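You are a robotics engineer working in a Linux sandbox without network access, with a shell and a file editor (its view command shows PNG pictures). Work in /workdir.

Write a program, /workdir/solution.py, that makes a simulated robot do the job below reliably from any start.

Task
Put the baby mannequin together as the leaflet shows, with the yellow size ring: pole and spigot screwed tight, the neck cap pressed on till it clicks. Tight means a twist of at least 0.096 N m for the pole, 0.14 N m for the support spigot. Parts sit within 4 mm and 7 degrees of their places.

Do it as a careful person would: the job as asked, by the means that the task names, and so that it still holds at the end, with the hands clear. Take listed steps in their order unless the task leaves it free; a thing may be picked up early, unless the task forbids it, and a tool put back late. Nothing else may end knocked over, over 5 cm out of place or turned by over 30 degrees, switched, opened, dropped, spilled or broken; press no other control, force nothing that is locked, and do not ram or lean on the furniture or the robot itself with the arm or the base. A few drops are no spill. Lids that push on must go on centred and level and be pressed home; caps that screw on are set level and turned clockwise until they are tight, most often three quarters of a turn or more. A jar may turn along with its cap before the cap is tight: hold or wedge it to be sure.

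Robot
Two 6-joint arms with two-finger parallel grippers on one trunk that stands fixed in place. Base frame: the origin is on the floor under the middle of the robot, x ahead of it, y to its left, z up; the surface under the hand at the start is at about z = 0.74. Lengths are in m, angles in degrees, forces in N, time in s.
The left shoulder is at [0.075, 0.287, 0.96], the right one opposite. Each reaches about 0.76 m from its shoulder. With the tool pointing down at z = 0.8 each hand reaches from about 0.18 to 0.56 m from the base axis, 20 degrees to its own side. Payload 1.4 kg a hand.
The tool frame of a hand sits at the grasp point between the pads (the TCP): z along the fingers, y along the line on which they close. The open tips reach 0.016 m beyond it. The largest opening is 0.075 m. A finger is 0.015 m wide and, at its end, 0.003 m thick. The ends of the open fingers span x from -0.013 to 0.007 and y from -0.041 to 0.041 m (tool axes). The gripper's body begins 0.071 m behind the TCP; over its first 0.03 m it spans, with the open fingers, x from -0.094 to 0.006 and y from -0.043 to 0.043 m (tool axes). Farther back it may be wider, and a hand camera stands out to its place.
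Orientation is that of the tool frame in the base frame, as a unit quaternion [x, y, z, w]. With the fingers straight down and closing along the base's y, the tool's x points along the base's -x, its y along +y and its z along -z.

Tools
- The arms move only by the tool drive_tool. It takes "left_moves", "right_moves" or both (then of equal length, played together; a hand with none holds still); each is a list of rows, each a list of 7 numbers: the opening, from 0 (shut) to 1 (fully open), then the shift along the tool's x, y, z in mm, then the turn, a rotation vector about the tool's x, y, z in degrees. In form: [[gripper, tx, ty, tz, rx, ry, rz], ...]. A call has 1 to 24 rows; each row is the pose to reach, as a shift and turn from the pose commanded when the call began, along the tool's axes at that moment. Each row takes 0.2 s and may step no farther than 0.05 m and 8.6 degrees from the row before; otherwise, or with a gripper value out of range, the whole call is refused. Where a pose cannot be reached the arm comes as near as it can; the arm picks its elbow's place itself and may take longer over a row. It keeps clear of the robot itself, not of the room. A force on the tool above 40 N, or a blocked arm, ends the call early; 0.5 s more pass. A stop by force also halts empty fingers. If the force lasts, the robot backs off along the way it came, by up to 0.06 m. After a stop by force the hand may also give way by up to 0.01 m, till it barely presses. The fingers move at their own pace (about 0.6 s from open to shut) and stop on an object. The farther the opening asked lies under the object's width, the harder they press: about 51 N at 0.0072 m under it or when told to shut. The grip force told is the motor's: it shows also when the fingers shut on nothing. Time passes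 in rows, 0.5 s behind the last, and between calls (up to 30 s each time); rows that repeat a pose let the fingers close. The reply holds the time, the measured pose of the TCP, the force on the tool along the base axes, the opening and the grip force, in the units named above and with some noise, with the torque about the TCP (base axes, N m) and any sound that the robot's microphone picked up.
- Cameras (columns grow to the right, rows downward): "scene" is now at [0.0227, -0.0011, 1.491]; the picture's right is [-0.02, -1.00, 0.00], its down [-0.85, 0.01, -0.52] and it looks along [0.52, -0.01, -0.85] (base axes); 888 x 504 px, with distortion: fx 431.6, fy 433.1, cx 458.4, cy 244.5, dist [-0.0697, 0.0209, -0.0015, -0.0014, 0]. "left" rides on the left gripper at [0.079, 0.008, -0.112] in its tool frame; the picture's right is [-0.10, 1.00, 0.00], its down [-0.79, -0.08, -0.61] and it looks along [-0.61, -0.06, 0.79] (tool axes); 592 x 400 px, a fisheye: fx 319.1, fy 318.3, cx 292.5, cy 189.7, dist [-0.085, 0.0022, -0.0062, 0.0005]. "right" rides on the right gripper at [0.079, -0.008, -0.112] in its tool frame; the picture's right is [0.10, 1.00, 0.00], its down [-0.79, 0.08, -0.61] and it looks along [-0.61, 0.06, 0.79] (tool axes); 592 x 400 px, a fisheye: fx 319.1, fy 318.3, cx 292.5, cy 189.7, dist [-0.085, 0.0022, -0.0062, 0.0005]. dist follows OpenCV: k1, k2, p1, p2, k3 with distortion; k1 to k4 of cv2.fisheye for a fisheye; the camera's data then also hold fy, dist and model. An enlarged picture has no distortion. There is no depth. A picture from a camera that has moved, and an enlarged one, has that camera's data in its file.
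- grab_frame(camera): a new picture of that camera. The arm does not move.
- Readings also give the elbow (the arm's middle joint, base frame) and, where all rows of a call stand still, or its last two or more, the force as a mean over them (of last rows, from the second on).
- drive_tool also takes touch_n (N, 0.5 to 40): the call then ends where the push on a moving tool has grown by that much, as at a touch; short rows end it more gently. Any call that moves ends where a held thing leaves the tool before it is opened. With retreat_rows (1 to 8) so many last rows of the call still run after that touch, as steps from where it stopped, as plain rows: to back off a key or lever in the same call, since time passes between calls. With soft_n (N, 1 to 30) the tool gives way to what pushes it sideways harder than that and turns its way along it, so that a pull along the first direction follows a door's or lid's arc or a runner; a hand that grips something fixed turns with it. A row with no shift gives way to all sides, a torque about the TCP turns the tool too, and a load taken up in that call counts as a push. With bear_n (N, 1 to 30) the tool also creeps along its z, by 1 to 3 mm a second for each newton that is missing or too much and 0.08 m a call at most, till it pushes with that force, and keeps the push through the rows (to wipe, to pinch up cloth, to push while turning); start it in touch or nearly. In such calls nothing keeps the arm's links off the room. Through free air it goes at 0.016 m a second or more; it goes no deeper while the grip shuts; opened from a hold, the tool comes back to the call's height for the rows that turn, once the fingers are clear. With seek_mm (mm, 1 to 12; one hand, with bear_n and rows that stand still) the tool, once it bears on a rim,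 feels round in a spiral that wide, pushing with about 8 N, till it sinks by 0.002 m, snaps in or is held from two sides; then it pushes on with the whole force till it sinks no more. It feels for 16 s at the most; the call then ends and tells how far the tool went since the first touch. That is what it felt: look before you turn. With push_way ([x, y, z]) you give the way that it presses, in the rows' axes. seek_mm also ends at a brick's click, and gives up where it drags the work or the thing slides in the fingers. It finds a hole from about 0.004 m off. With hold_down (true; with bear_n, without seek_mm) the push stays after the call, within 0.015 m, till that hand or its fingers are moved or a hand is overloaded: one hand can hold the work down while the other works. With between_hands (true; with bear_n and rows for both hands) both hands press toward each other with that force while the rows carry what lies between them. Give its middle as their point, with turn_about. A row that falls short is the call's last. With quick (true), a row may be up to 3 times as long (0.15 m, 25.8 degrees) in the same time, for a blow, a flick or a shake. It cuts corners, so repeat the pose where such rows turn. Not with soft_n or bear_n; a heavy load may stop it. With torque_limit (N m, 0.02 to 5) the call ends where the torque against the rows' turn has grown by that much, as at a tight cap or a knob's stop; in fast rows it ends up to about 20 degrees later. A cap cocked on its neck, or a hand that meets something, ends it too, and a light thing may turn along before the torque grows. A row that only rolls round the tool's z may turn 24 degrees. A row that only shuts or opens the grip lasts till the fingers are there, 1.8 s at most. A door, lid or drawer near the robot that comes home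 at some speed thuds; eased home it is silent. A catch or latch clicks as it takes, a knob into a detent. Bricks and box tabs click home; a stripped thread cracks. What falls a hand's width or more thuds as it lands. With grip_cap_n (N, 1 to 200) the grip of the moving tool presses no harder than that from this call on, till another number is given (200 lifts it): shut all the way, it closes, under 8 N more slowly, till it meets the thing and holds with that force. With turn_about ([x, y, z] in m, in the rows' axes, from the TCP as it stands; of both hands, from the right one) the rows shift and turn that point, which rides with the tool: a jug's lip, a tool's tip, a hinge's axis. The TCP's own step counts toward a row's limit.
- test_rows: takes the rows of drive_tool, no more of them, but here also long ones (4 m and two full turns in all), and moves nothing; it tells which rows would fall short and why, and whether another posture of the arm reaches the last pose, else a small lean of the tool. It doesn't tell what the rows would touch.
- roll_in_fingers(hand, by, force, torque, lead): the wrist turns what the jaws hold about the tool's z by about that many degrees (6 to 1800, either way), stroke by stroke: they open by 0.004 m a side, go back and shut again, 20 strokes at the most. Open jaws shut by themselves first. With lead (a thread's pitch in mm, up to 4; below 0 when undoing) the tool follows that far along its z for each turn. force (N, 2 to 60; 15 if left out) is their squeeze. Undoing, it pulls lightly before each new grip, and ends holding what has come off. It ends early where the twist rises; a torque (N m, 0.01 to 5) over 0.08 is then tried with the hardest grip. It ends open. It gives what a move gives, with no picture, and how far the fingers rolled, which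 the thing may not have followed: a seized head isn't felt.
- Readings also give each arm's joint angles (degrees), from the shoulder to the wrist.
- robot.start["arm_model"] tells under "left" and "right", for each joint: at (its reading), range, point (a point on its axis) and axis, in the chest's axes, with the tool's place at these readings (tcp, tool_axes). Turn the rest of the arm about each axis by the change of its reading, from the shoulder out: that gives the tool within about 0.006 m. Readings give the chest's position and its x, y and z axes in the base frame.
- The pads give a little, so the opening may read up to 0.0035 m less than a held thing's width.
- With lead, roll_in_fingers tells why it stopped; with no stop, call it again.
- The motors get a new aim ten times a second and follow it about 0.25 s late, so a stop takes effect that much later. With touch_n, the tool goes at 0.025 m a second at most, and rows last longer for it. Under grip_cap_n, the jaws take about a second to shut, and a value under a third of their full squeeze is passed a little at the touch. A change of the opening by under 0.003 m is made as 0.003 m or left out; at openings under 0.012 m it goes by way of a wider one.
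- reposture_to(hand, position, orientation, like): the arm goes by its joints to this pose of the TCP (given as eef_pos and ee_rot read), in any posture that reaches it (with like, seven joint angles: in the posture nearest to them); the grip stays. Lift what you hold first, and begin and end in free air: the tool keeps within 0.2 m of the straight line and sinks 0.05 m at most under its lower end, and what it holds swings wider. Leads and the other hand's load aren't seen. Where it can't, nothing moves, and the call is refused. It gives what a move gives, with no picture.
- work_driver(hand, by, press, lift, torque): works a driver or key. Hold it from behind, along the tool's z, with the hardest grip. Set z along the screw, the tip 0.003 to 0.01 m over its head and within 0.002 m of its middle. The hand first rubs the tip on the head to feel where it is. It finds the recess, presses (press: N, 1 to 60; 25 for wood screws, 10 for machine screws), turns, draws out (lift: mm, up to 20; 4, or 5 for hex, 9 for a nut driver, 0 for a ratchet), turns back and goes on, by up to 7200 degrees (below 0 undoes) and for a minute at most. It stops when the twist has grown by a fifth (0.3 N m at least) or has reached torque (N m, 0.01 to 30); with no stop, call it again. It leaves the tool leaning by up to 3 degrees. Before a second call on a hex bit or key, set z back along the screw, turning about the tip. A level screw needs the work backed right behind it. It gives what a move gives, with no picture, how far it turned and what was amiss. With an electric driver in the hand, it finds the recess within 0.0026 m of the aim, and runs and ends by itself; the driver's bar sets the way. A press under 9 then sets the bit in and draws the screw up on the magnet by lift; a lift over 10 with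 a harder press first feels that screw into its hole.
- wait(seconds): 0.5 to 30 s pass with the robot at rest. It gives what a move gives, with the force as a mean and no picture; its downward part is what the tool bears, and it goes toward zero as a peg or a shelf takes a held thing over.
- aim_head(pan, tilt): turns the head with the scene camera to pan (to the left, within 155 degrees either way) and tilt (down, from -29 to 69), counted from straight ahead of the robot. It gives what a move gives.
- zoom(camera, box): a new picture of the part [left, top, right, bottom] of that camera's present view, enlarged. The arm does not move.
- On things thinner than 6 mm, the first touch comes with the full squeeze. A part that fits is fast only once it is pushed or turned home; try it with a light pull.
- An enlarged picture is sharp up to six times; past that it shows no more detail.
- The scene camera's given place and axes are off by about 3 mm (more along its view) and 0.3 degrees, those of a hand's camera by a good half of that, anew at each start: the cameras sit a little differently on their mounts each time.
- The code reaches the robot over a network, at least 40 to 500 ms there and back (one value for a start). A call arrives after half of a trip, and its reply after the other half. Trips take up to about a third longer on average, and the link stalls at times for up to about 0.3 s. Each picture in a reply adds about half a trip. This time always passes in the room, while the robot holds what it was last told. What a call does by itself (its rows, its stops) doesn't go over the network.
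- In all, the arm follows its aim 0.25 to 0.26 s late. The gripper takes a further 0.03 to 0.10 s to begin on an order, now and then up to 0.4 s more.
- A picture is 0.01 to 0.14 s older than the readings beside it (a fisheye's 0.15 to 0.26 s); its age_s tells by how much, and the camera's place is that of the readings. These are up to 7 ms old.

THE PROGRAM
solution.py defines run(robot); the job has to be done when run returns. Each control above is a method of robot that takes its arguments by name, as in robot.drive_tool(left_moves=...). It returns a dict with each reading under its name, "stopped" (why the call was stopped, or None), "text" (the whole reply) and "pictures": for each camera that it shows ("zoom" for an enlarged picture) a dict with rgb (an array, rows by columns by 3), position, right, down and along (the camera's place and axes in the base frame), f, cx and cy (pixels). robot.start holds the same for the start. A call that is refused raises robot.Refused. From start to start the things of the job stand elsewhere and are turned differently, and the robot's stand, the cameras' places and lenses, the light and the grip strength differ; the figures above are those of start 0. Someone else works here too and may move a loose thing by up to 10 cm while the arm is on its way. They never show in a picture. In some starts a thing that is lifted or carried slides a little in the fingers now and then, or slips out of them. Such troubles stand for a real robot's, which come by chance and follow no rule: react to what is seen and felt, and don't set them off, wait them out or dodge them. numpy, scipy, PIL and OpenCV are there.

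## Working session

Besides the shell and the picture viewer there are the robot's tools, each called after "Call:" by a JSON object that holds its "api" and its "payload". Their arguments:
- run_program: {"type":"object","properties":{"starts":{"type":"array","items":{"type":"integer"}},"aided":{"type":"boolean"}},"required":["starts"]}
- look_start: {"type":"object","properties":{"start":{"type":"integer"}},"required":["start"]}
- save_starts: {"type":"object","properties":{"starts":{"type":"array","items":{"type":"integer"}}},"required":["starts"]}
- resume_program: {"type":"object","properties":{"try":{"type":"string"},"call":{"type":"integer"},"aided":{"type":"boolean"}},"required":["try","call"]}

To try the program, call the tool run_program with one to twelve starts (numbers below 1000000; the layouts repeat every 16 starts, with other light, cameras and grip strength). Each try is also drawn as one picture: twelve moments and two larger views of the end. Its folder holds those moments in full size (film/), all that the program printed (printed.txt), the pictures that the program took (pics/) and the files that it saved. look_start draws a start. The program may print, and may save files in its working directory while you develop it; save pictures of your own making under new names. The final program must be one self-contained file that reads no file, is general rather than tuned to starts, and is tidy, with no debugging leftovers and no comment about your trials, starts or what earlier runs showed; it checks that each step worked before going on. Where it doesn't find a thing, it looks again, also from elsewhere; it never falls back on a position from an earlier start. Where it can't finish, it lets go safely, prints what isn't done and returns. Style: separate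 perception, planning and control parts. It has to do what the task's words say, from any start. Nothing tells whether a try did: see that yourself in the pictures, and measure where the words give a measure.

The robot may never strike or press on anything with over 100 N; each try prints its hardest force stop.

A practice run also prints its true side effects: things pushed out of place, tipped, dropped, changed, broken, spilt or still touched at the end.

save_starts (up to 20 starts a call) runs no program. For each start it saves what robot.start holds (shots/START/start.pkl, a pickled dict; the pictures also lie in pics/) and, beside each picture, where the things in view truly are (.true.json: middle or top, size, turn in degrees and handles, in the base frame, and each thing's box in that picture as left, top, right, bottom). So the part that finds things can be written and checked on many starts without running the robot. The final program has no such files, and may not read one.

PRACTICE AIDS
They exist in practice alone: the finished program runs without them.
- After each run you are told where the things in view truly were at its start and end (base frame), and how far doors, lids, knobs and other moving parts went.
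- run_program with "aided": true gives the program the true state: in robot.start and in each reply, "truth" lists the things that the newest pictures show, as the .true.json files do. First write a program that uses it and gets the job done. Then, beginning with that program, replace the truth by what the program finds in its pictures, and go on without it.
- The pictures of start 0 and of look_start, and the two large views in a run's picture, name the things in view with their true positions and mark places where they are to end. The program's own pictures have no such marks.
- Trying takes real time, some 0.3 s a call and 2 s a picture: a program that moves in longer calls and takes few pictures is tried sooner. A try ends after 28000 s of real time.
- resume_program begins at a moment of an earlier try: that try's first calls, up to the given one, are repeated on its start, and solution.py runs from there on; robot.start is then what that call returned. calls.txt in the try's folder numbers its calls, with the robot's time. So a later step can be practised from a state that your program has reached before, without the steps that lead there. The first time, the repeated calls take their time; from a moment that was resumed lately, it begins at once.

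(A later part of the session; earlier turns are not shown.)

Call:
{"api": "run_program", "payload": {"starts": [5], "aided": true}}

```text
start 5: the program ran to its end; ended at 5 s after 5 calls; force stops 0; side effects: none; picture: runs/002_start5/film.png
truly, at the start (base frame, m): mannequin foot middle [0.5, 0.12, 0.756], turned -90.0 degrees; cover ring middle [0.354, 0.022, 0.746], turned 27.0 degrees; yellow size ring middle [0.683, 0.089, 0.749], turned -60.0 degrees; hip piece middle [0.4, 0.34, 0.807], turned -80.0 degrees; waist piece middle [0.575, 0.347, 0.787], turned -104.0 degrees; chest piece middle [0.566, 0.549, 0.809], turned 45.0 degrees; neck piece middle [0.709, -0.109, 0.761], turned 80.0 degrees; mannequin arm middle [0.558, -0.34, 0.762], turned 72.0 degrees; mannequin arm middle [0.492, -0.115, 0.763], turned 109.0 degrees; pole middle [0.412, -0.167, 0.761], turned -152.0 degrees; support spigot middle [0.613, -0.022, 0.752], turned -14.0 degrees; neck cap middle [0.488, -0.379, 0.753], turned 115.0 degrees; blue size ring middle [0.478, -0.201, 0.749], turned -101.0 degrees; returns tray middle [0.54, -0.73, 0.775], turned -86.0 degrees; peg board middle [0.39, -0.118, 0.752], turned -96.0 degrees; arm holder middle [0.571, -0.136, 0.817], turned -92.0 degrees
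truly, at the end (base frame, m): mannequin foot middle [0.5, 0.12, 0.756], turned -90.0 degrees; cover ring middle [0.354, 0.022, 0.746], turned 27.0 degrees; yellow size ring middle [0.683, 0.089, 0.749], turned -60.0 degrees; hip piece middle [0.4, 0.34, 0.807], turned -80.0 degrees; waist piece middle [0.575, 0.347, 0.787], turned -104.0 degrees; chest piece middle [0.566, 0.549, 0.809], turned 45.0 degrees; neck piece middle [0.709, -0.109, 0.761], turned 80.0 degrees; mannequin arm middle [0.558, -0.34, 0.762], turned 72.0 degrees; mannequin arm middle [0.492, -0.115, 0.763], turned 109.0 degrees; pole middle [0.412, -0.167, 0.761], turned -152.0 degrees; support spigot middle [0.613, -0.022, 0.752], turned -14.0 degrees; neck cap middle [0.488, -0.379, 0.753], turned 115.0 degrees
t_eef_pos: [0.1519, 0.5573, 0.999]
left_ee_rot: [-0.022, 1.0, 0.012, -0.005]
left_force: [1.4, 1.6, 1.0]
left_torque: [0.09, -0.03, 0.05]
left_width: 0.0749
left_finger_force: 0.1
left_joint angles: [-61.6, 3.6, 0.0, 96.7, 78.7, 91.2, -59.1]
left_elbow: [0.0771, 0.3321, 1.2228]
right_eef_pos: [0.3487, -0.4903, 0.9537]
right_ee_rot: [0.01, 1.0, -0.013, 0.007]
right_force: [0.3, 0.7, 0.4]
right_torque: [0.03, 0.01, 0.03]
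right_width: 0.0749
right_finger_force: 0.1
right_joint angles: [-29.5, 23.6, 0.0, 81.9, 73.1, 90.9, -28.4]
right_elbow: [0.1691, -0.3621, 1.2019]
chest position: [0.0001, -0.0001, 0.96]
chest axes: [[1.0, 0.0001, 0.0], [-0.0001, 1.0, 0.0], [0.0, 0.0, 1.0]]
head pan, tilt: [3.0, 50.5]
time: 3.0
left_eef_pos: [0.1512, 0.5576, 0.9988]
left_ee_rot: [-0.006, 1.0, 0.01, -0.005]
left_force: [1.4, 1.7, 1.1]
left_torque: [0.04, 0.03, 0.04]
left_width: 0.0749
left_finger_force: 0.0
left_joint angles: [-61.7, 3.6, 0.0, 96.7, 79.0, 91.1, -61.0]
left_elbow: [0.0771, 0.3321, 1.2228]
right_eef_pos: [0.1516, -0.5561, 1.0028]
right_ee_rot: [0.025, 1.0, -0.018, 0.001]
right_force: [1.0, -0.6, 0.0]
right_torque: [-0.05, -0.03, -0.04]
right_width: 0.0749
right_finger_force: 0.2
right_joint angles: [-61.8, 2.7, 0.0, 96.6, 78.8, 90.9, -58.9]
right_elbow: [0.0749, -0.329, 1.2241]
chest position: [0.0001, -0.0001, 0.96]
chest axes: [[1.0, -0.0001, 0.0], [0.0001, 1.0, 0.0001], [0.0, -0.0001, 1.0]]
head pan, tilt: [3.0, 50.5]
time: 4.2
left_eef_pos: [0.151, 0.5575, 0.9987]
left_ee_rot: [-0.007, 1.0, 0.01, -0.005]
left_force: [1.3, 1.9, 1.2]
left_torque: [0.05, 0.05, 0.04]
left_width: 0.0749
left_finger_force: 0.1
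left_joint angles: [-61.8, 3.6, 0.0, 96.7, 79.0, 91.1, -61.0]
left_elbow: [0.0771, 0.3321, 1.2228]
right_eef_pos: [0.1511, -0.5569, 1.0023]
right_ee_rot: [0.009, 1.0, -0.016, 0.001]
right_force: [0.7, -1.6, 1.3]
right_torque: [-0.08, -0.02, -0.05]
right_width: 0.0749
right_finger_force: 0.0
right_joint angles: [-61.9, 2.7, 0.0, 96.8, 78.9, 90.8, -60.9]
right_elbow: [0.0749, -0.329, 1.2241]
chest position: [0.0001, -0.0001, 0.96]
chest axes: [[1.0, 0.0, 0.0], [0.0, 1.0, 0.0], [0.0, 0.0, 1.0]]
head pan, tilt: [9.9, 48.0] dict_keys([])
taken dict_keys(['scene'])
3.29 times; it has an f, cx and cy of its own {'position': array([0.0316, 0.0135, 1.5048]), 'right': array([ 0.1721, -0.9851,  0.    ]), 'down': array([-0.7326, -0.128 , -0.6686]), 'along': array([ 0.6586,  0.1151, -0.7437]), 'f': 1173.0, 'cx': 675.1, 'cy': 552.2, 'age_s': 0.021, 'rgb': (505, 888, 3)}
```

```bash
cd /workdir; ls -R runs/002_start5 | head -50; head -c 600 runs/002_start5/printed.txt; cat runs/002_start5/calls.txt
```

```text
runs/002_start5:
calls.txt
film
film.png
pics
printed.txt
solution.py

runs/002_start5/film:
00_0s.png
01_0s.png
02_0s.png
03_4s.png
04_4s.png
05_4s.png
06_4s.png
07_4s.png
08_4s.png
09_5s.png
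10_5s.png
11_5s.png

runs/002_start5/pics:
000_left.json
000_left.png
000_right.json
000_right.png
000_scene.json
000_scene.png
004_scene.json
004_scene.png
005_zoom.json
005_zoom.png
['Refused', 'start']
time: 1.7
left_eef_pos: [0.1519, 0.5573, 0.999]
left_ee_rot: [-0.022, 1.0, 0.012, -0.005]
left_force: [1.4, 1.6, 1.0]
left_torque: [0.09, -0.03, 0.05]
left_width: 0.0749
left_finger_force: 0.1
left_joint angles: [-61.6, 3.6, 0.0, 96.7, 78.7, 91.2, -59.1]
left_elbow: [0.0771, 0.3321, 1.2228]
right_eef_pos: [0.3487, -0.4903, 0.9537]
right_ee_rot: [0.01, 1.0, -0.013, 0.007]
right_force: [0.3, 0.7, 0.4]
right_torque: [0.03, 0.01, 0.03]
right_width: 0.0749
right_finger_force: 0.1
right_joint angles: [-29.5, 23.6, 0.0, 81.9, 73.1, 90.9, -28.4]
right_elbow: [0.1691, -0.3621, 1.201 1.7 s reposture_to
2 3.0 s reposture_to
3 4.2 s aim_head
4 4.4 s grab_frame
5 4.8 s zoom
```

View /workdir/runs/002_start5/film.png

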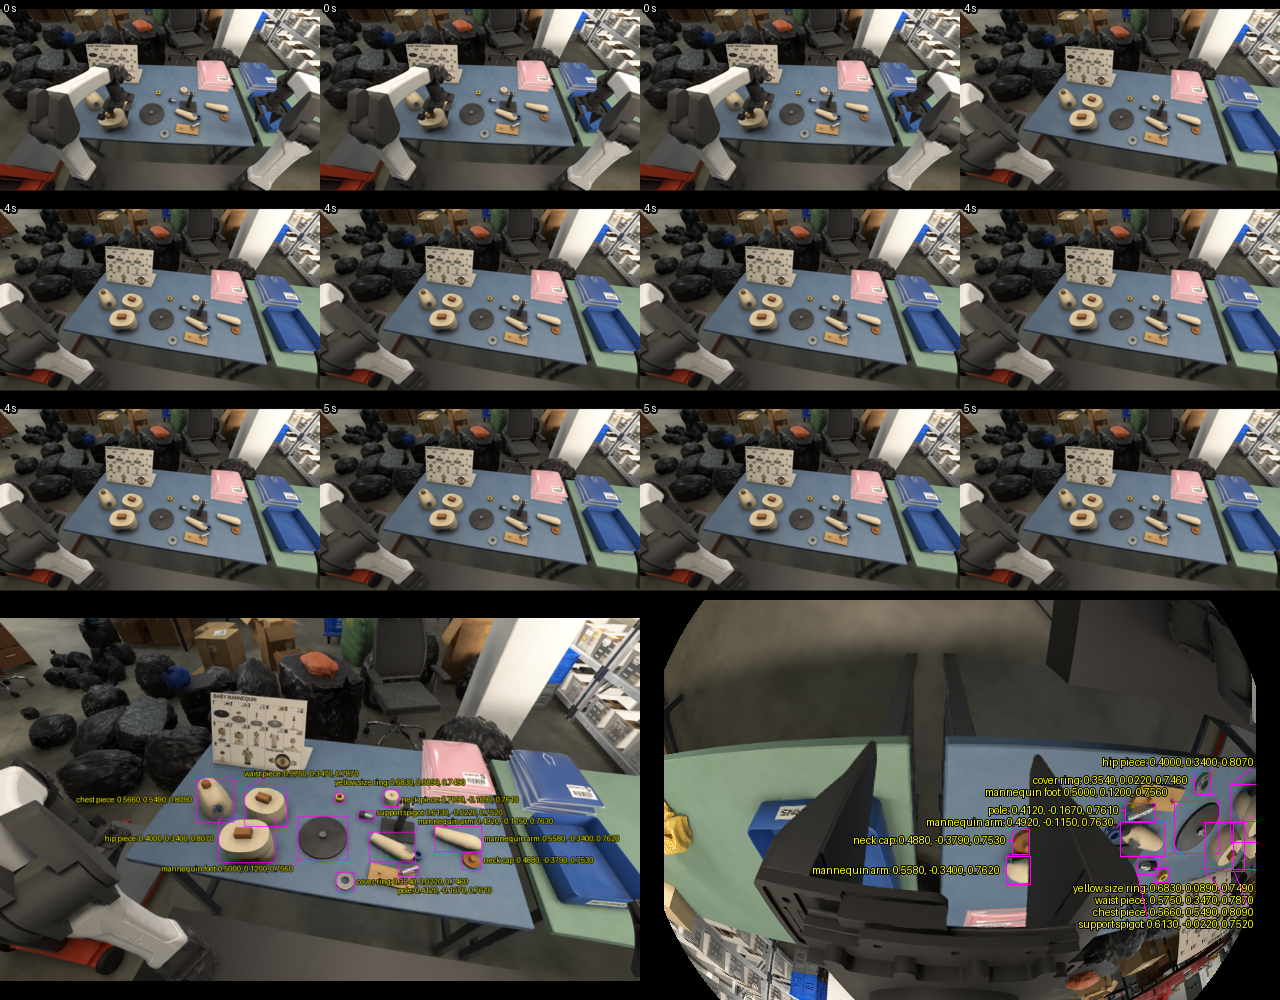

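View /workdir/runs/002_start5/pics/005_zoom.png

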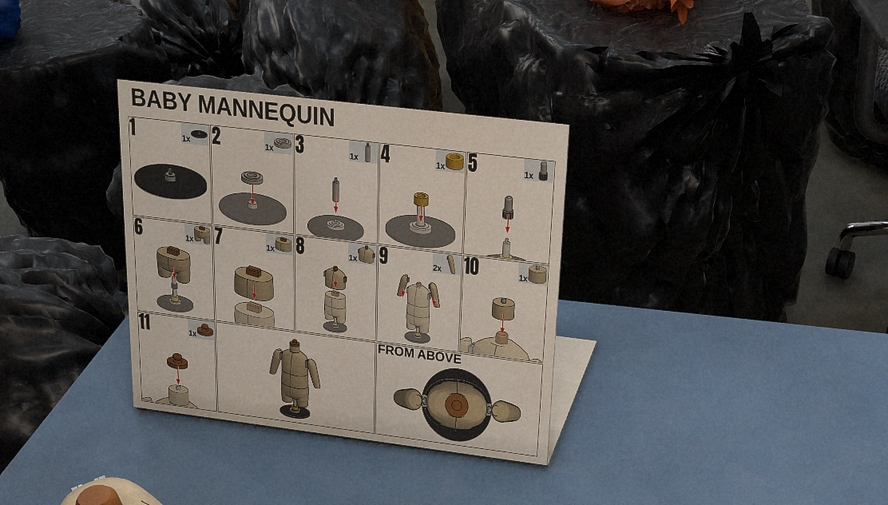

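```bash
cd /workdir; cat > /tmp/km.py <<'EOF'
import pickle,numpy as np
from scipy.spatial.transform import Rotation as Rot
np.set_printoptions(precision=4,suppress=True,linewidth=150)
for s in [0,1,2,5]:
  d=pickle.load(open(f'shots/{s}/start.pkl','rb'))
  for h in ['left','right']:
    m=d['arm_model'][h]
    P=np.array(m['point']);A=np.array(m['axis']);q=np.radians(m['at'])
    tcp=np.array(m['tcp']);R=np.array(m['tool_axes']).T
    # unwind to zero
    for i in range(7):
        if not A[i].any(): continue
        r=Rot.from_rotvec(-q[i]*A[i]/np.linalg.norm(A[i])).as_matrix()
        for j in range(i+1,7):
            P[j]=P[i]+r@(P[j]-P[i]);A[j]=r@A[j]
        tcp=P[i]+r@(tcp-P[i]);R=r@R
    if s==0: print(h);print(np.c_[P,A]);print(R)
    print(s,h,tcp)
EOF
python3 /tmp/km.py
cat > solution.py <<'EOF'
import numpy as np
from PIL import Image
def run(robot):
    r=robot.reposture_to(hand='left',position=[0.15,0.55,1.0],orientation=[0,1,0,0])
    r=robot.reposture_to(hand='right',position=[0.15,-0.55,1.0],orientation=[0,1,0,0])
    r=robot.aim_head(pan=10,tilt=48)
    for b in ([305,105,400,159],[375,115,470,169],[305,150,400,204],[375,160,470,214]):
        robot.zoom(camera='scene',box=b)
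    r=robot.drive_tool(left_moves=[[1,0,0,10,0,0,0]]); print(r['text'],r.keys(),r['pictures'].keys())
    print(r['truth'])
    r=robot.test_rows(left_moves=[[1,0,0,-300,0,0,0]]); print(r)
EOF
```

```text
left
[[ 0.06    0.3    -0.0409  0.      0.     -1.    ]
 [ 0.08    0.3     0.      0.      1.      0.    ]
 [ 0.08    0.3     0.      0.      0.      0.    ]
 [ 0.08    0.3     0.264   0.      1.      0.    ]
 [ 0.0201  0.3     0.509   0.      1.     -0.    ]
 [-0.0195  0.3     0.583  -1.      0.0001  0.0001]
 [ 0.0201  0.2646  0.583   0.0001  1.     -0.0001]]
[[ 1.      0.     -0.0001]
 [-0.0001  0.0001 -1.    ]
 [-0.      1.      0.0001]]
0 left [0.0641 0.1337 0.583 ]
right
[[ 0.06   -0.3    -0.0409  0.      0.      1.    ]
 [ 0.08   -0.2999  0.     -0.0001  1.      0.    ]
 [ 0.08   -0.2999  0.      0.      0.      0.    ]
 [ 0.08   -0.3     0.264  -0.0001  1.     -0.    ]
 [ 0.02   -0.3     0.509  -0.0001  1.      0.    ]
 [-0.0195 -0.3     0.583   1.0001  0.0001 -0.0001]
 [ 0.02   -0.2647  0.583  -0.0002  1.     -0.    ]]
[[ 1.     -0.0001 -0.0002]
 [ 0.0001 -0.0001  1.    ]
 [-0.0002 -1.     -0.    ]]
0 right [ 0.064  -0.1337  0.583 ]
1 left [0.064  0.1337 0.583 ]
1 right [ 0.0641 -0.1338  0.5831]
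2 left [0.0639 0.1337 0.5829]
2 right [ 0.064  -0.1336  0.5831]
5 left [0.064  0.1338 0.5829]
5 right [ 0.064  -0.1337  0.583 ]
```

Call:
{"api": "run_program", "payload": {"starts": [5], "aided": true}}

```text
start 5: the program ran to its end; ended at 7 s after 9 calls; force stops 0; side effects: none; picture: runs/003_start5/film.png
truly, at the start (base frame, m): mannequin foot middle [0.5, 0.12, 0.756], turned -90.0 degrees; cover ring middle [0.354, 0.022, 0.746], turned 27.0 degrees; yellow size ring middle [0.683, 0.089, 0.749], turned -60.0 degrees; hip piece middle [0.4, 0.34, 0.807], turned -80.0 degrees; waist piece middle [0.575, 0.347, 0.787], turned -104.0 degrees; chest piece middle [0.566, 0.549, 0.809], turned 45.0 degrees; neck piece middle [0.709, -0.109, 0.761], turned 80.0 degrees; mannequin arm middle [0.558, -0.34, 0.762], turned 72.0 degrees; mannequin arm middle [0.492, -0.115, 0.763], turned 109.0 degrees; pole middle [0.412, -0.167, 0.761], turned -152.0 degrees; support spigot middle [0.613, -0.022, 0.752], turned -14.0 degrees; neck cap middle [0.488, -0.379, 0.753], turned 115.0 degrees; blue size ring middle [0.478, -0.201, 0.749], turned -101.0 degrees; returns tray middle [0.54, -0.73, 0.775], turned -86.0 degrees; peg board middle [0.39, -0.118, 0.752], turned -96.0 degrees; arm holder middle [0.571, -0.136, 0.817], turned -92.0 degrees
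truly, at the end (base frame, m): mannequin foot middle [0.5, 0.12, 0.756], turned -90.0 degrees; cover ring middle [0.354, 0.022, 0.746], turned 27.0 degrees; yellow size ring middle [0.683, 0.089, 0.749], turned -60.0 degrees; hip piece middle [0.4, 0.34, 0.807], turned -80.0 degrees; waist piece middle [0.575, 0.347, 0.787], turned -104.0 degrees; chest piece middle [0.566, 0.549, 0.809], turned 45.0 degrees; neck piece middle [0.709, -0.109, 0.761], turned 80.0 degrees; mannequin arm middle [0.558, -0.34, 0.762], turned 72.0 degrees; mannequin arm middle [0.492, -0.115, 0.763], turned 109.0 degrees; pole middle [0.412, -0.167, 0.761], turned -152.0 degrees; support spigot middle [0.613, -0.022, 0.752], turned -14.0 degrees; neck cap middle [0.488, -0.379, 0.753], turned 115.0 degrees
61], 'size': [0.018, 0.018, 0.066], 'yaw': -152.0, 'tilt': 90, 'foot_top_z': [0.751, 0.771]}, {'name': 'support spigot', 'centre': [0.613, -0.022, 0.752], 'size': [0.027, 0.027, 0.054], 'yaw': -14.0, 'tilt': 95, 'foot_top_z': [0.732, 0.771]}, {'name': 'neck cap', 'centre': [0.488, -0.379, 0.753], 'size': [0.055, 0.055, 0.027], 'yaw': 115.0, 'tilt': 0, 'foot_top_z': [0.74, 0.767]}]
{'stopped': None, 'text': 'left hand would fall short: row 1 (row 1: joint 4 at its end (1 is at the shoulder); short by 0.256 m and 0.0 degrees; no clear posture reaches the last pose from here)', 'left hand would fall short': 'row 1 (row 1: joint 4 at its end (1 is at the shoulder); short by 0.256 m and 0.0 degrees; no clear posture reaches the last pose from here)', 'truth': [{'name': 'mannequin foot', 'centre': [0.5, 0.12, 0.756], 'size': [0.17, 0.17, 0.033], 'yaw': -90.0, 'tilt': 0, 'foot_top_z': [0.74, 0.773]}, {'name': 'cover ring', 'centre': [0.354, 0.022, 0.746], 'size': [0.054, 0.054, 0.012], 'yaw':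 27.0, 'tilt': 0, 'foot_top_z': [0.74, 0.752]}, {'name': 'yellow size ring', 'centre': [0.683, 0.089, 0.749], 'size': [0.034, 0.034, 0.018], 'yaw': -60.0, 'tilt': 0, 'foot_top_z': [0.74, 0.758]}, {'name': 'hip piece', 'centre': [0.4, 0.34, 0.807], 'size': [0.156, 0.118, 0.134], 'yaw': -80.0, 'tilt': 0, 'foot_top_z': [0.74, 0.874]}, {'name': 'waist piece', 'centre': [0.575, 0.347, 0.787], 'size': [0.15, 0.12, 0.094], 'yaw': -104.0, 'tilt': 0, 'foot_top_z': [0.74, 0.834]}, {'name': 'chest piece', 'centre': [0.566, 0.549, 0.809], 'size': [0.166, 0.114, 0.137], 'yaw': 45.0, 'tilt': 0, 'foot_top_z': [0.74, 0.877]}, {'name': 'neck piece', 'centre': [0.709, -0.109, 0.761], 'size': [0.054, 0.054, 0.043], 'yaw': 80.0, 'tilt': 0, 'foot_top_z': [0.74, 0.783]}, {'name': 'mannequin arm', 'centre': [0.558, -0.34, 0.762], 'size': [0.078, 0.05, 0.144], 'yaw': 72.0, 'tilt': 67, 'foot_top_z': [0.698, 0.826]}, {'name': 'mannequin arm', 'centre': [0.492, -0.115, 0.763], 'size': [0.078, 0.05, 0.144], 'yaw': 109.0, 'tilt': 103, 'foot_top_z': [0.704, 0.823]}, {'name': 'pole', 'centre': [0.412, -0.167, 0.761], 'size': [0.018, 0.018, 0.066], 'yaw': -152.0, 'tilt': 90, 'foot_top_z': [0.751, 0.771]}, {'name': 'support spigot', 'centre': [0.613, -0.022, 0.752], 'size': [0.027, 0.027, 0.054], 'yaw': -14.0, 'tilt': 95, 'foot_top_z': [0.732, 0.771]}, {'name': 'neck cap', 'centre': [0.488, -0.379, 0.753], 'size': [0.055, 0.055, 0.027], 'yaw': 115.0, 'tilt': 0, 'foot_top_z': [0.74, 0.767]}], 'pictures': {}}
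```

```bash
cd /workdir; head -c 1500 runs/003_start5/printed.txt; ls runs/003_start5/pics; python3 -c "
from PIL import Image
import glob
fs=sorted(glob.glob('runs/003_start5/pics/*zoom.png'))
im=Image.new('RGB',(1776,1010))
for i,f in enumerate(fs): im.paste(Image.open(f),((i%2)*888,(i//2)*505))
im.save('/tmp/a.png')"
```

```text
time: 6.5
left_eef_pos: [0.1476, 0.5511, 0.9904]
left_ee_rot: [-0.006, 1.0, -0.005, -0.013]
left_force: [0.6, 1.7, 1.7]
left_torque: [-0.02, 0.06, 0.01]
left_width: 0.0749
left_finger_force: 0.0
left_joint angles: [-61.8, 3.6, 0.0, 98.9, 78.7, 91.1, -61.0]
left_elbow: [0.0771, 0.3321, 1.2228]
right_eef_pos: [0.151, -0.5568, 1.0022]
right_ee_rot: [0.009, 1.0, -0.016, 0.001]
right_force: [0.8, -0.9, 0.3]
right_torque: [-0.07, 0.07, -0.07]
right_width: 0.0749
right_finger_force: 0.0
right_joint angles: [-61.9, 2.7, 0.0, 96.8, 78.9, 90.8, -60.9]
right_elbow: [0.0749, -0.329, 1.2241]
left joints allow a turn about the tool's z of: [50.0, -190.0]
chest position: [0.0001, -0.0001, 0.96]
chest axes: [[1.0, 0.0, 0.0], [0.0, 1.0, 0.0], [0.0, 0.0, 1.0]]
head pan, tilt: [9.9, 48.0] dict_keys(['stopped', 'text', 'time', 'left_eef_pos', 'left_ee_rot', 'left_force', 'left_torque', 'left_width', 'left_finger_force', 'left_joint angles', 'left_elbow', 'right_eef_pos', 'right_ee_rot', 'right_force', 'right_torque', 'right_width', 'right_finger_force', 'right_joint angles', 'right_elbow', "left joints allow a turn about the tool's z of", 'chest position', 'chest axes', 'head pan, tilt', 'truth', 'pictures']) dict_keys([])
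[{'name': 'mannequin foot', 'centre': [0.5, 0.12, 0.756], 'size': [0.17, 0.17, 0.033], 'yaw': -90.0, 'tilt': 0, 'foot_top_z': [0.74, 0.773]}, {'name': 'cover ring', 'centre': [0.354, 0.022, 0.746], 'size': [0.054, 0.054, 0.012], 'yaw': 27.0, 'tilt': 0, 'foot_top_z': [0.74, 0.7000_left.json
000_left.png
000_right.json
000_right.png
000_scene.json
000_scene.png
004_zoom.json
004_zoom.png
005_zoom.json
005_zoom.png
006_zoom.json
006_zoom.png
008_zoom.json
008_zoom.png
```

View /tmp/a.png

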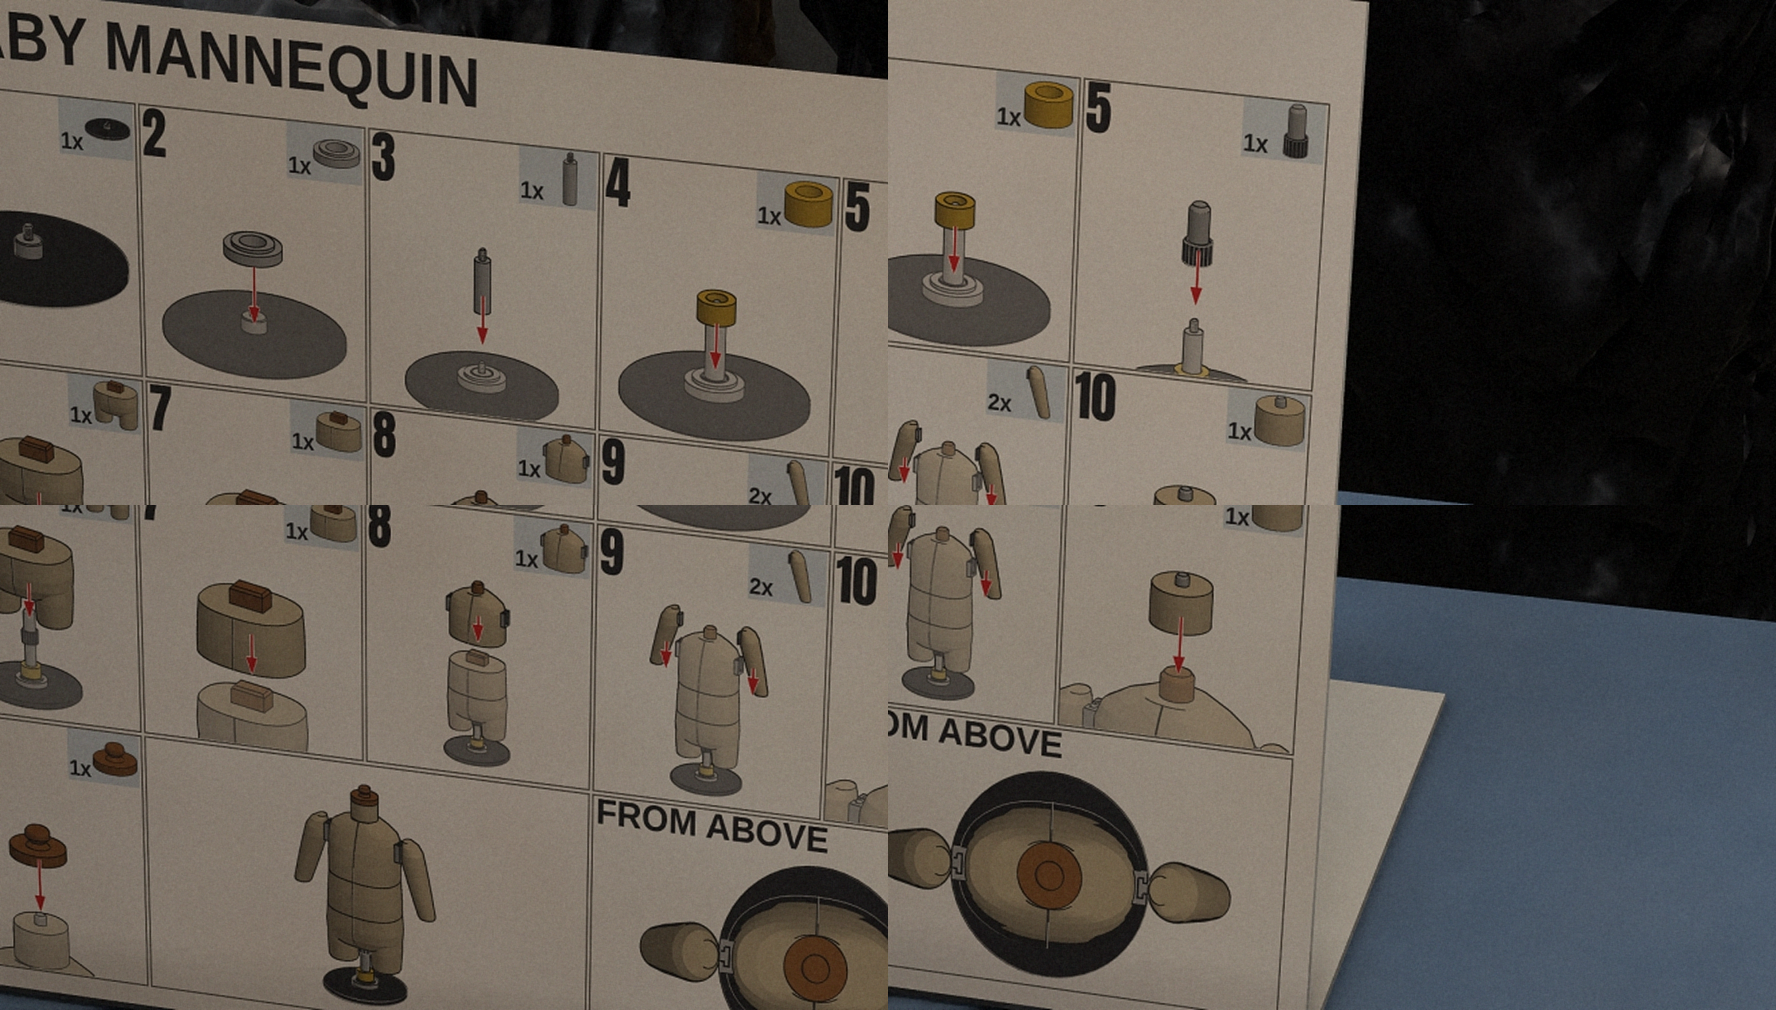

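```bash
mkdir -p /workdir/dev; cd /workdir
cat > dev/kin0.py <<'EOF'
import numpy as np, os, pickle
from scipy.spatial.transform import Rotation as Rot
def unit(v):
    v=np.asarray(v,float); return v/np.linalg.norm(v)
def rot(v): return Rot.from_rotvec(v).as_matrix()
def rvec(R): return Rot.from_matrix(R).as_rotvec()
def pose(R=np.eye(3),p=(0,0,0)):
    T=np.eye(4);T[:3,:3]=R;T[:3,3]=p;return T
def inv(T): return pose(T[:3,:3].T,-T[:3,:3].T@T[:3,3])
def tool_R(az,tilt,roll=0):
    "tool leaning by tilt (deg) so that it points toward azimuth az; camera behind/below"
    return rot([0,0,np.radians(az)])@rot([0,-np.radians(tilt),0])@np.diag([-1.,1,-1])@rot([0,0,np.radians(roll)])
def read(r,h): return pose(Rot.from_quat(r[h+'_ee_rot']).as_matrix(),r[h+'_eef_pos'])
def goto(robot,h,T):
    return robot.reposture_to(hand=h,position=[float(x) for x in T[:3,3]],orientation=[float(x) for x in Rot.from_matrix(T[:3,:3]).as_quat()])
def project(pic,X):
    X=np.atleast_2d(X)-pic['position']
    x,y,z=X@pic['right'],X@pic['down'],X@pic['along']
    m=pic.get('model');fy=pic.get('fy',pic['f'])
    if m=='fisheye':
        r=np.hypot(x,y);t=np.arctan2(r,z);k=pic['dist']
        s=t*(1+k[0]*t**2+k[1]*t**4+k[2]*t**6+k[3]*t**8)/np.maximum(r,1e-9);a,b=x*s,y*s
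    else:
        a,b=x/z,y/z
        if m=='radial':
            k=pic['dist'];r2=a*a+b*b;g=1+k[0]*r2+k[1]*r2*r2
            a,b=a*g+2*k[2]*a*b+k[3]*(r2+2*a*a),b*g+k[2]*(r2+2*b*b)+2*k[3]*a*b
    return np.c_[pic['f']*a+pic['cx'],fy*b+pic['cy']]
def zoom_at(robot,cam,pic,X,k):
    H,W=pic['rgb'].shape[:2];u,v=project(pic,X)[0];w,h=W/k/2,H/k/2
    u=np.clip(u,w,W-w);v=np.clip(v,h,H-h)
    return robot.zoom(camera=cam,box=[int(u-w),int(v-h),int(u+w),int(v+h)])['pictures']['zoom']
def park(robot):
    for h,s in (('left',1),('right',-1)): r=robot.reposture_to(hand=h,position=[0.15,0.55*s,1.0],orientation=[0,1,0,0])
    return r
EOF
cat dev/kin0.py > solution.py; cat >> solution.py <<'EOF'
def run(robot):
    print(os.getcwd(),os.listdir('.'),os.cpu_count())
    park(robot)
    robot.aim_head(pan=8,tilt=56)
    r=robot.grab_frame(camera='scene');pic=r['pictures']['scene']
    for t in r['truth']:
        z=zoom_at(robot,'scene',pic,t['centre'],6);print(t['name'],z['f'],z['cx'],z['cy'],z['rgb'].shape,z['along'])
EOF
```

```text
(no output)
```

Call:
{"api": "run_program", "payload": {"starts": [0], "aided": true}}

```text
start 0: the program ran to its end; ended at 9 s after 16 calls; force stops 0; side effects: none; picture: runs/004_start0/film.png
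truly, at the start (base frame, m): mannequin foot middle [0.409, 0.007, 0.756], turned 81.0 degrees; cover ring middle [0.497, -0.16, 0.746], turned -68.0 degrees; yellow size ring middle [0.408, -0.484, 0.749], turned 152.0 degrees; hip piece middle [0.462, 0.229, 0.807], turned -91.0 degrees; waist piece middle [0.61, 0.21, 0.787], turned 86.0 degrees; chest piece middle [0.45, 0.413, 0.809], turned 167.0 degrees; neck piece middle [0.362, -0.368, 0.761], turned 148.0 degrees; mannequin arm middle [0.601, -0.433, 0.763], turned 52.0 degrees; mannequin arm middle [0.546, 0.045, 0.762], turned -38.0 degrees; pole middle [0.419, -0.164, 0.749], turned -9.0 degrees; support spigot middle [0.61, -0.113, 0.752], turned 59.0 degrees; neck cap middle [0.511, -0.36, 0.753], turned -85.0 degrees; peg board middle [0.36, -0.222, 0.752], turned -83.0 degrees; blue size ring middle [0.472, -0.29, 0.749], turned -90.0 degrees; arm holder middle [0.63, -0.234, 0.817], turned -88.0 degrees
truly, at the end (base frame, m): mannequin foot middle [0.409, 0.007, 0.756], turned 81.0 degrees; cover ring middle [0.497, -0.16, 0.746], turned -68.0 degrees; yellow size ring middle [0.408, -0.484, 0.749], turned 152.0 degrees; hip piece middle [0.462, 0.229, 0.807], turned -91.0 degrees; waist piece middle [0.61, 0.21, 0.787], turned 86.0 degrees; chest piece middle [0.45, 0.413, 0.809], turned 167.0 degrees; neck piece middle [0.362, -0.368, 0.761], turned 148.0 degrees; mannequin arm middle [0.601, -0.433, 0.763], turned 52.0 degrees; mannequin arm middle [0.546, 0.045, 0.762], turned -38.0 degrees; pole middle [0.419, -0.164, 0.749], turned -9.0 degrees; support spigot middle [0.61, -0.113, 0.752], turned 59.0 degrees; neck cap middle [0.511, -0.36, 0.753], turned -85.0 degrees
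/workdir/runs/004_start0 ['.link', 'solution.py', 'printed.txt', 'pics'] 2
mannequin foot 2569.8 271.3 -43.9 (505, 888, 3) [ 0.5524  0.0779 -0.8299]
cover ring 2533.8 -244.4 111.5 (505, 888, 3) [ 0.5524  0.0779 -0.8299]
yellow size ring 2357.5 -1178.1 -217.8 (505, 888, 3) [ 0.5524  0.0779 -0.8299]
hip piece 2568.3 932.1 260.6 (505, 888, 3) [ 0.5524  0.0779 -0.8299]
waist piece 2571.3 770.5 559.9 (505, 888, 3) [ 0.5524  0.0779 -0.8299]
chest piece 2508.8 1472.8 295.1 (505, 888, 3) [ 0.5524  0.0779 -0.8299]
neck piece 2408.5 -890.6 -303.7 (505, 888, 3) [ 0.5524  0.0779 -0.8299]
mannequin arm 2420.7 -974.8 293.6 (505, 888, 3) [ 0.5524  0.0779 -0.8299]
mannequin arm 2580.5 337.5 326.8 (505, 888, 3) [ 0.5524  0.0779 -0.8299]
pole 2524.9 -255.4 -89.1 (505, 888, 3) [ 0.5524  0.0779 -0.8299]
support spigot 2551.6 -116.1 404.0 (505, 888, 3) [ 0.5524  0.0779 -0.8299]
neck cap 2445.2 -803.5 89.8 (505, 888, 3) [ 0.5524  0.0779 -0.8299]
```

```bash
cd /workdir; cat > dev/mont.py <<'EOF'
#!/usr/bin/env python3
"mont.py out cols scale [crop=l,t,r,b] files..."
import sys
from PIL import Image, ImageDraw
out,cols,sc=sys.argv[1],int(sys.argv[2]),float(sys.argv[3]);fs=sys.argv[4:]
crop=None
if fs[0].startswith('crop='): crop=[int(x) for x in fs[0][5:].split(',')];fs=fs[1:]
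ims=[Image.open(f).convert('RGB') for f in fs]
if crop: ims=[i.crop(crop) for i in ims]
ims=[i.resize((int(i.width*sc),int(i.height*sc)),Image.LANCZOS) for i in ims]
W=max(i.width for i in ims);H=max(i.height for i in ims)
im=Image.new('RGB',(W*cols,H*((len(ims)+cols-1)//cols)))
for k,(i,f) in enumerate(zip(ims,fs)):
    ImageDraw.Draw(i).text((3,3),f.split('/')[-1][:-4],fill=(255,0,255))
    im.paste(i,((k%cols)*W,(k//cols)*H))
im.save(out)
EOF
chmod +x dev/mont.py; dev/mont.py /tmp/a.png 3 1 crop=144,0,744,505 $(ls runs/004_start0/pics/*zoom.png | sed -n '1p;4,6p;8,9p'); dev/mont.py /tmp/b.png 3 2 crop=304,140,584,365 $(ls runs/004_start0/pics/*zoom.png | sed -n '2,3p;7p;10,12p')
```

```text
(no output)
```

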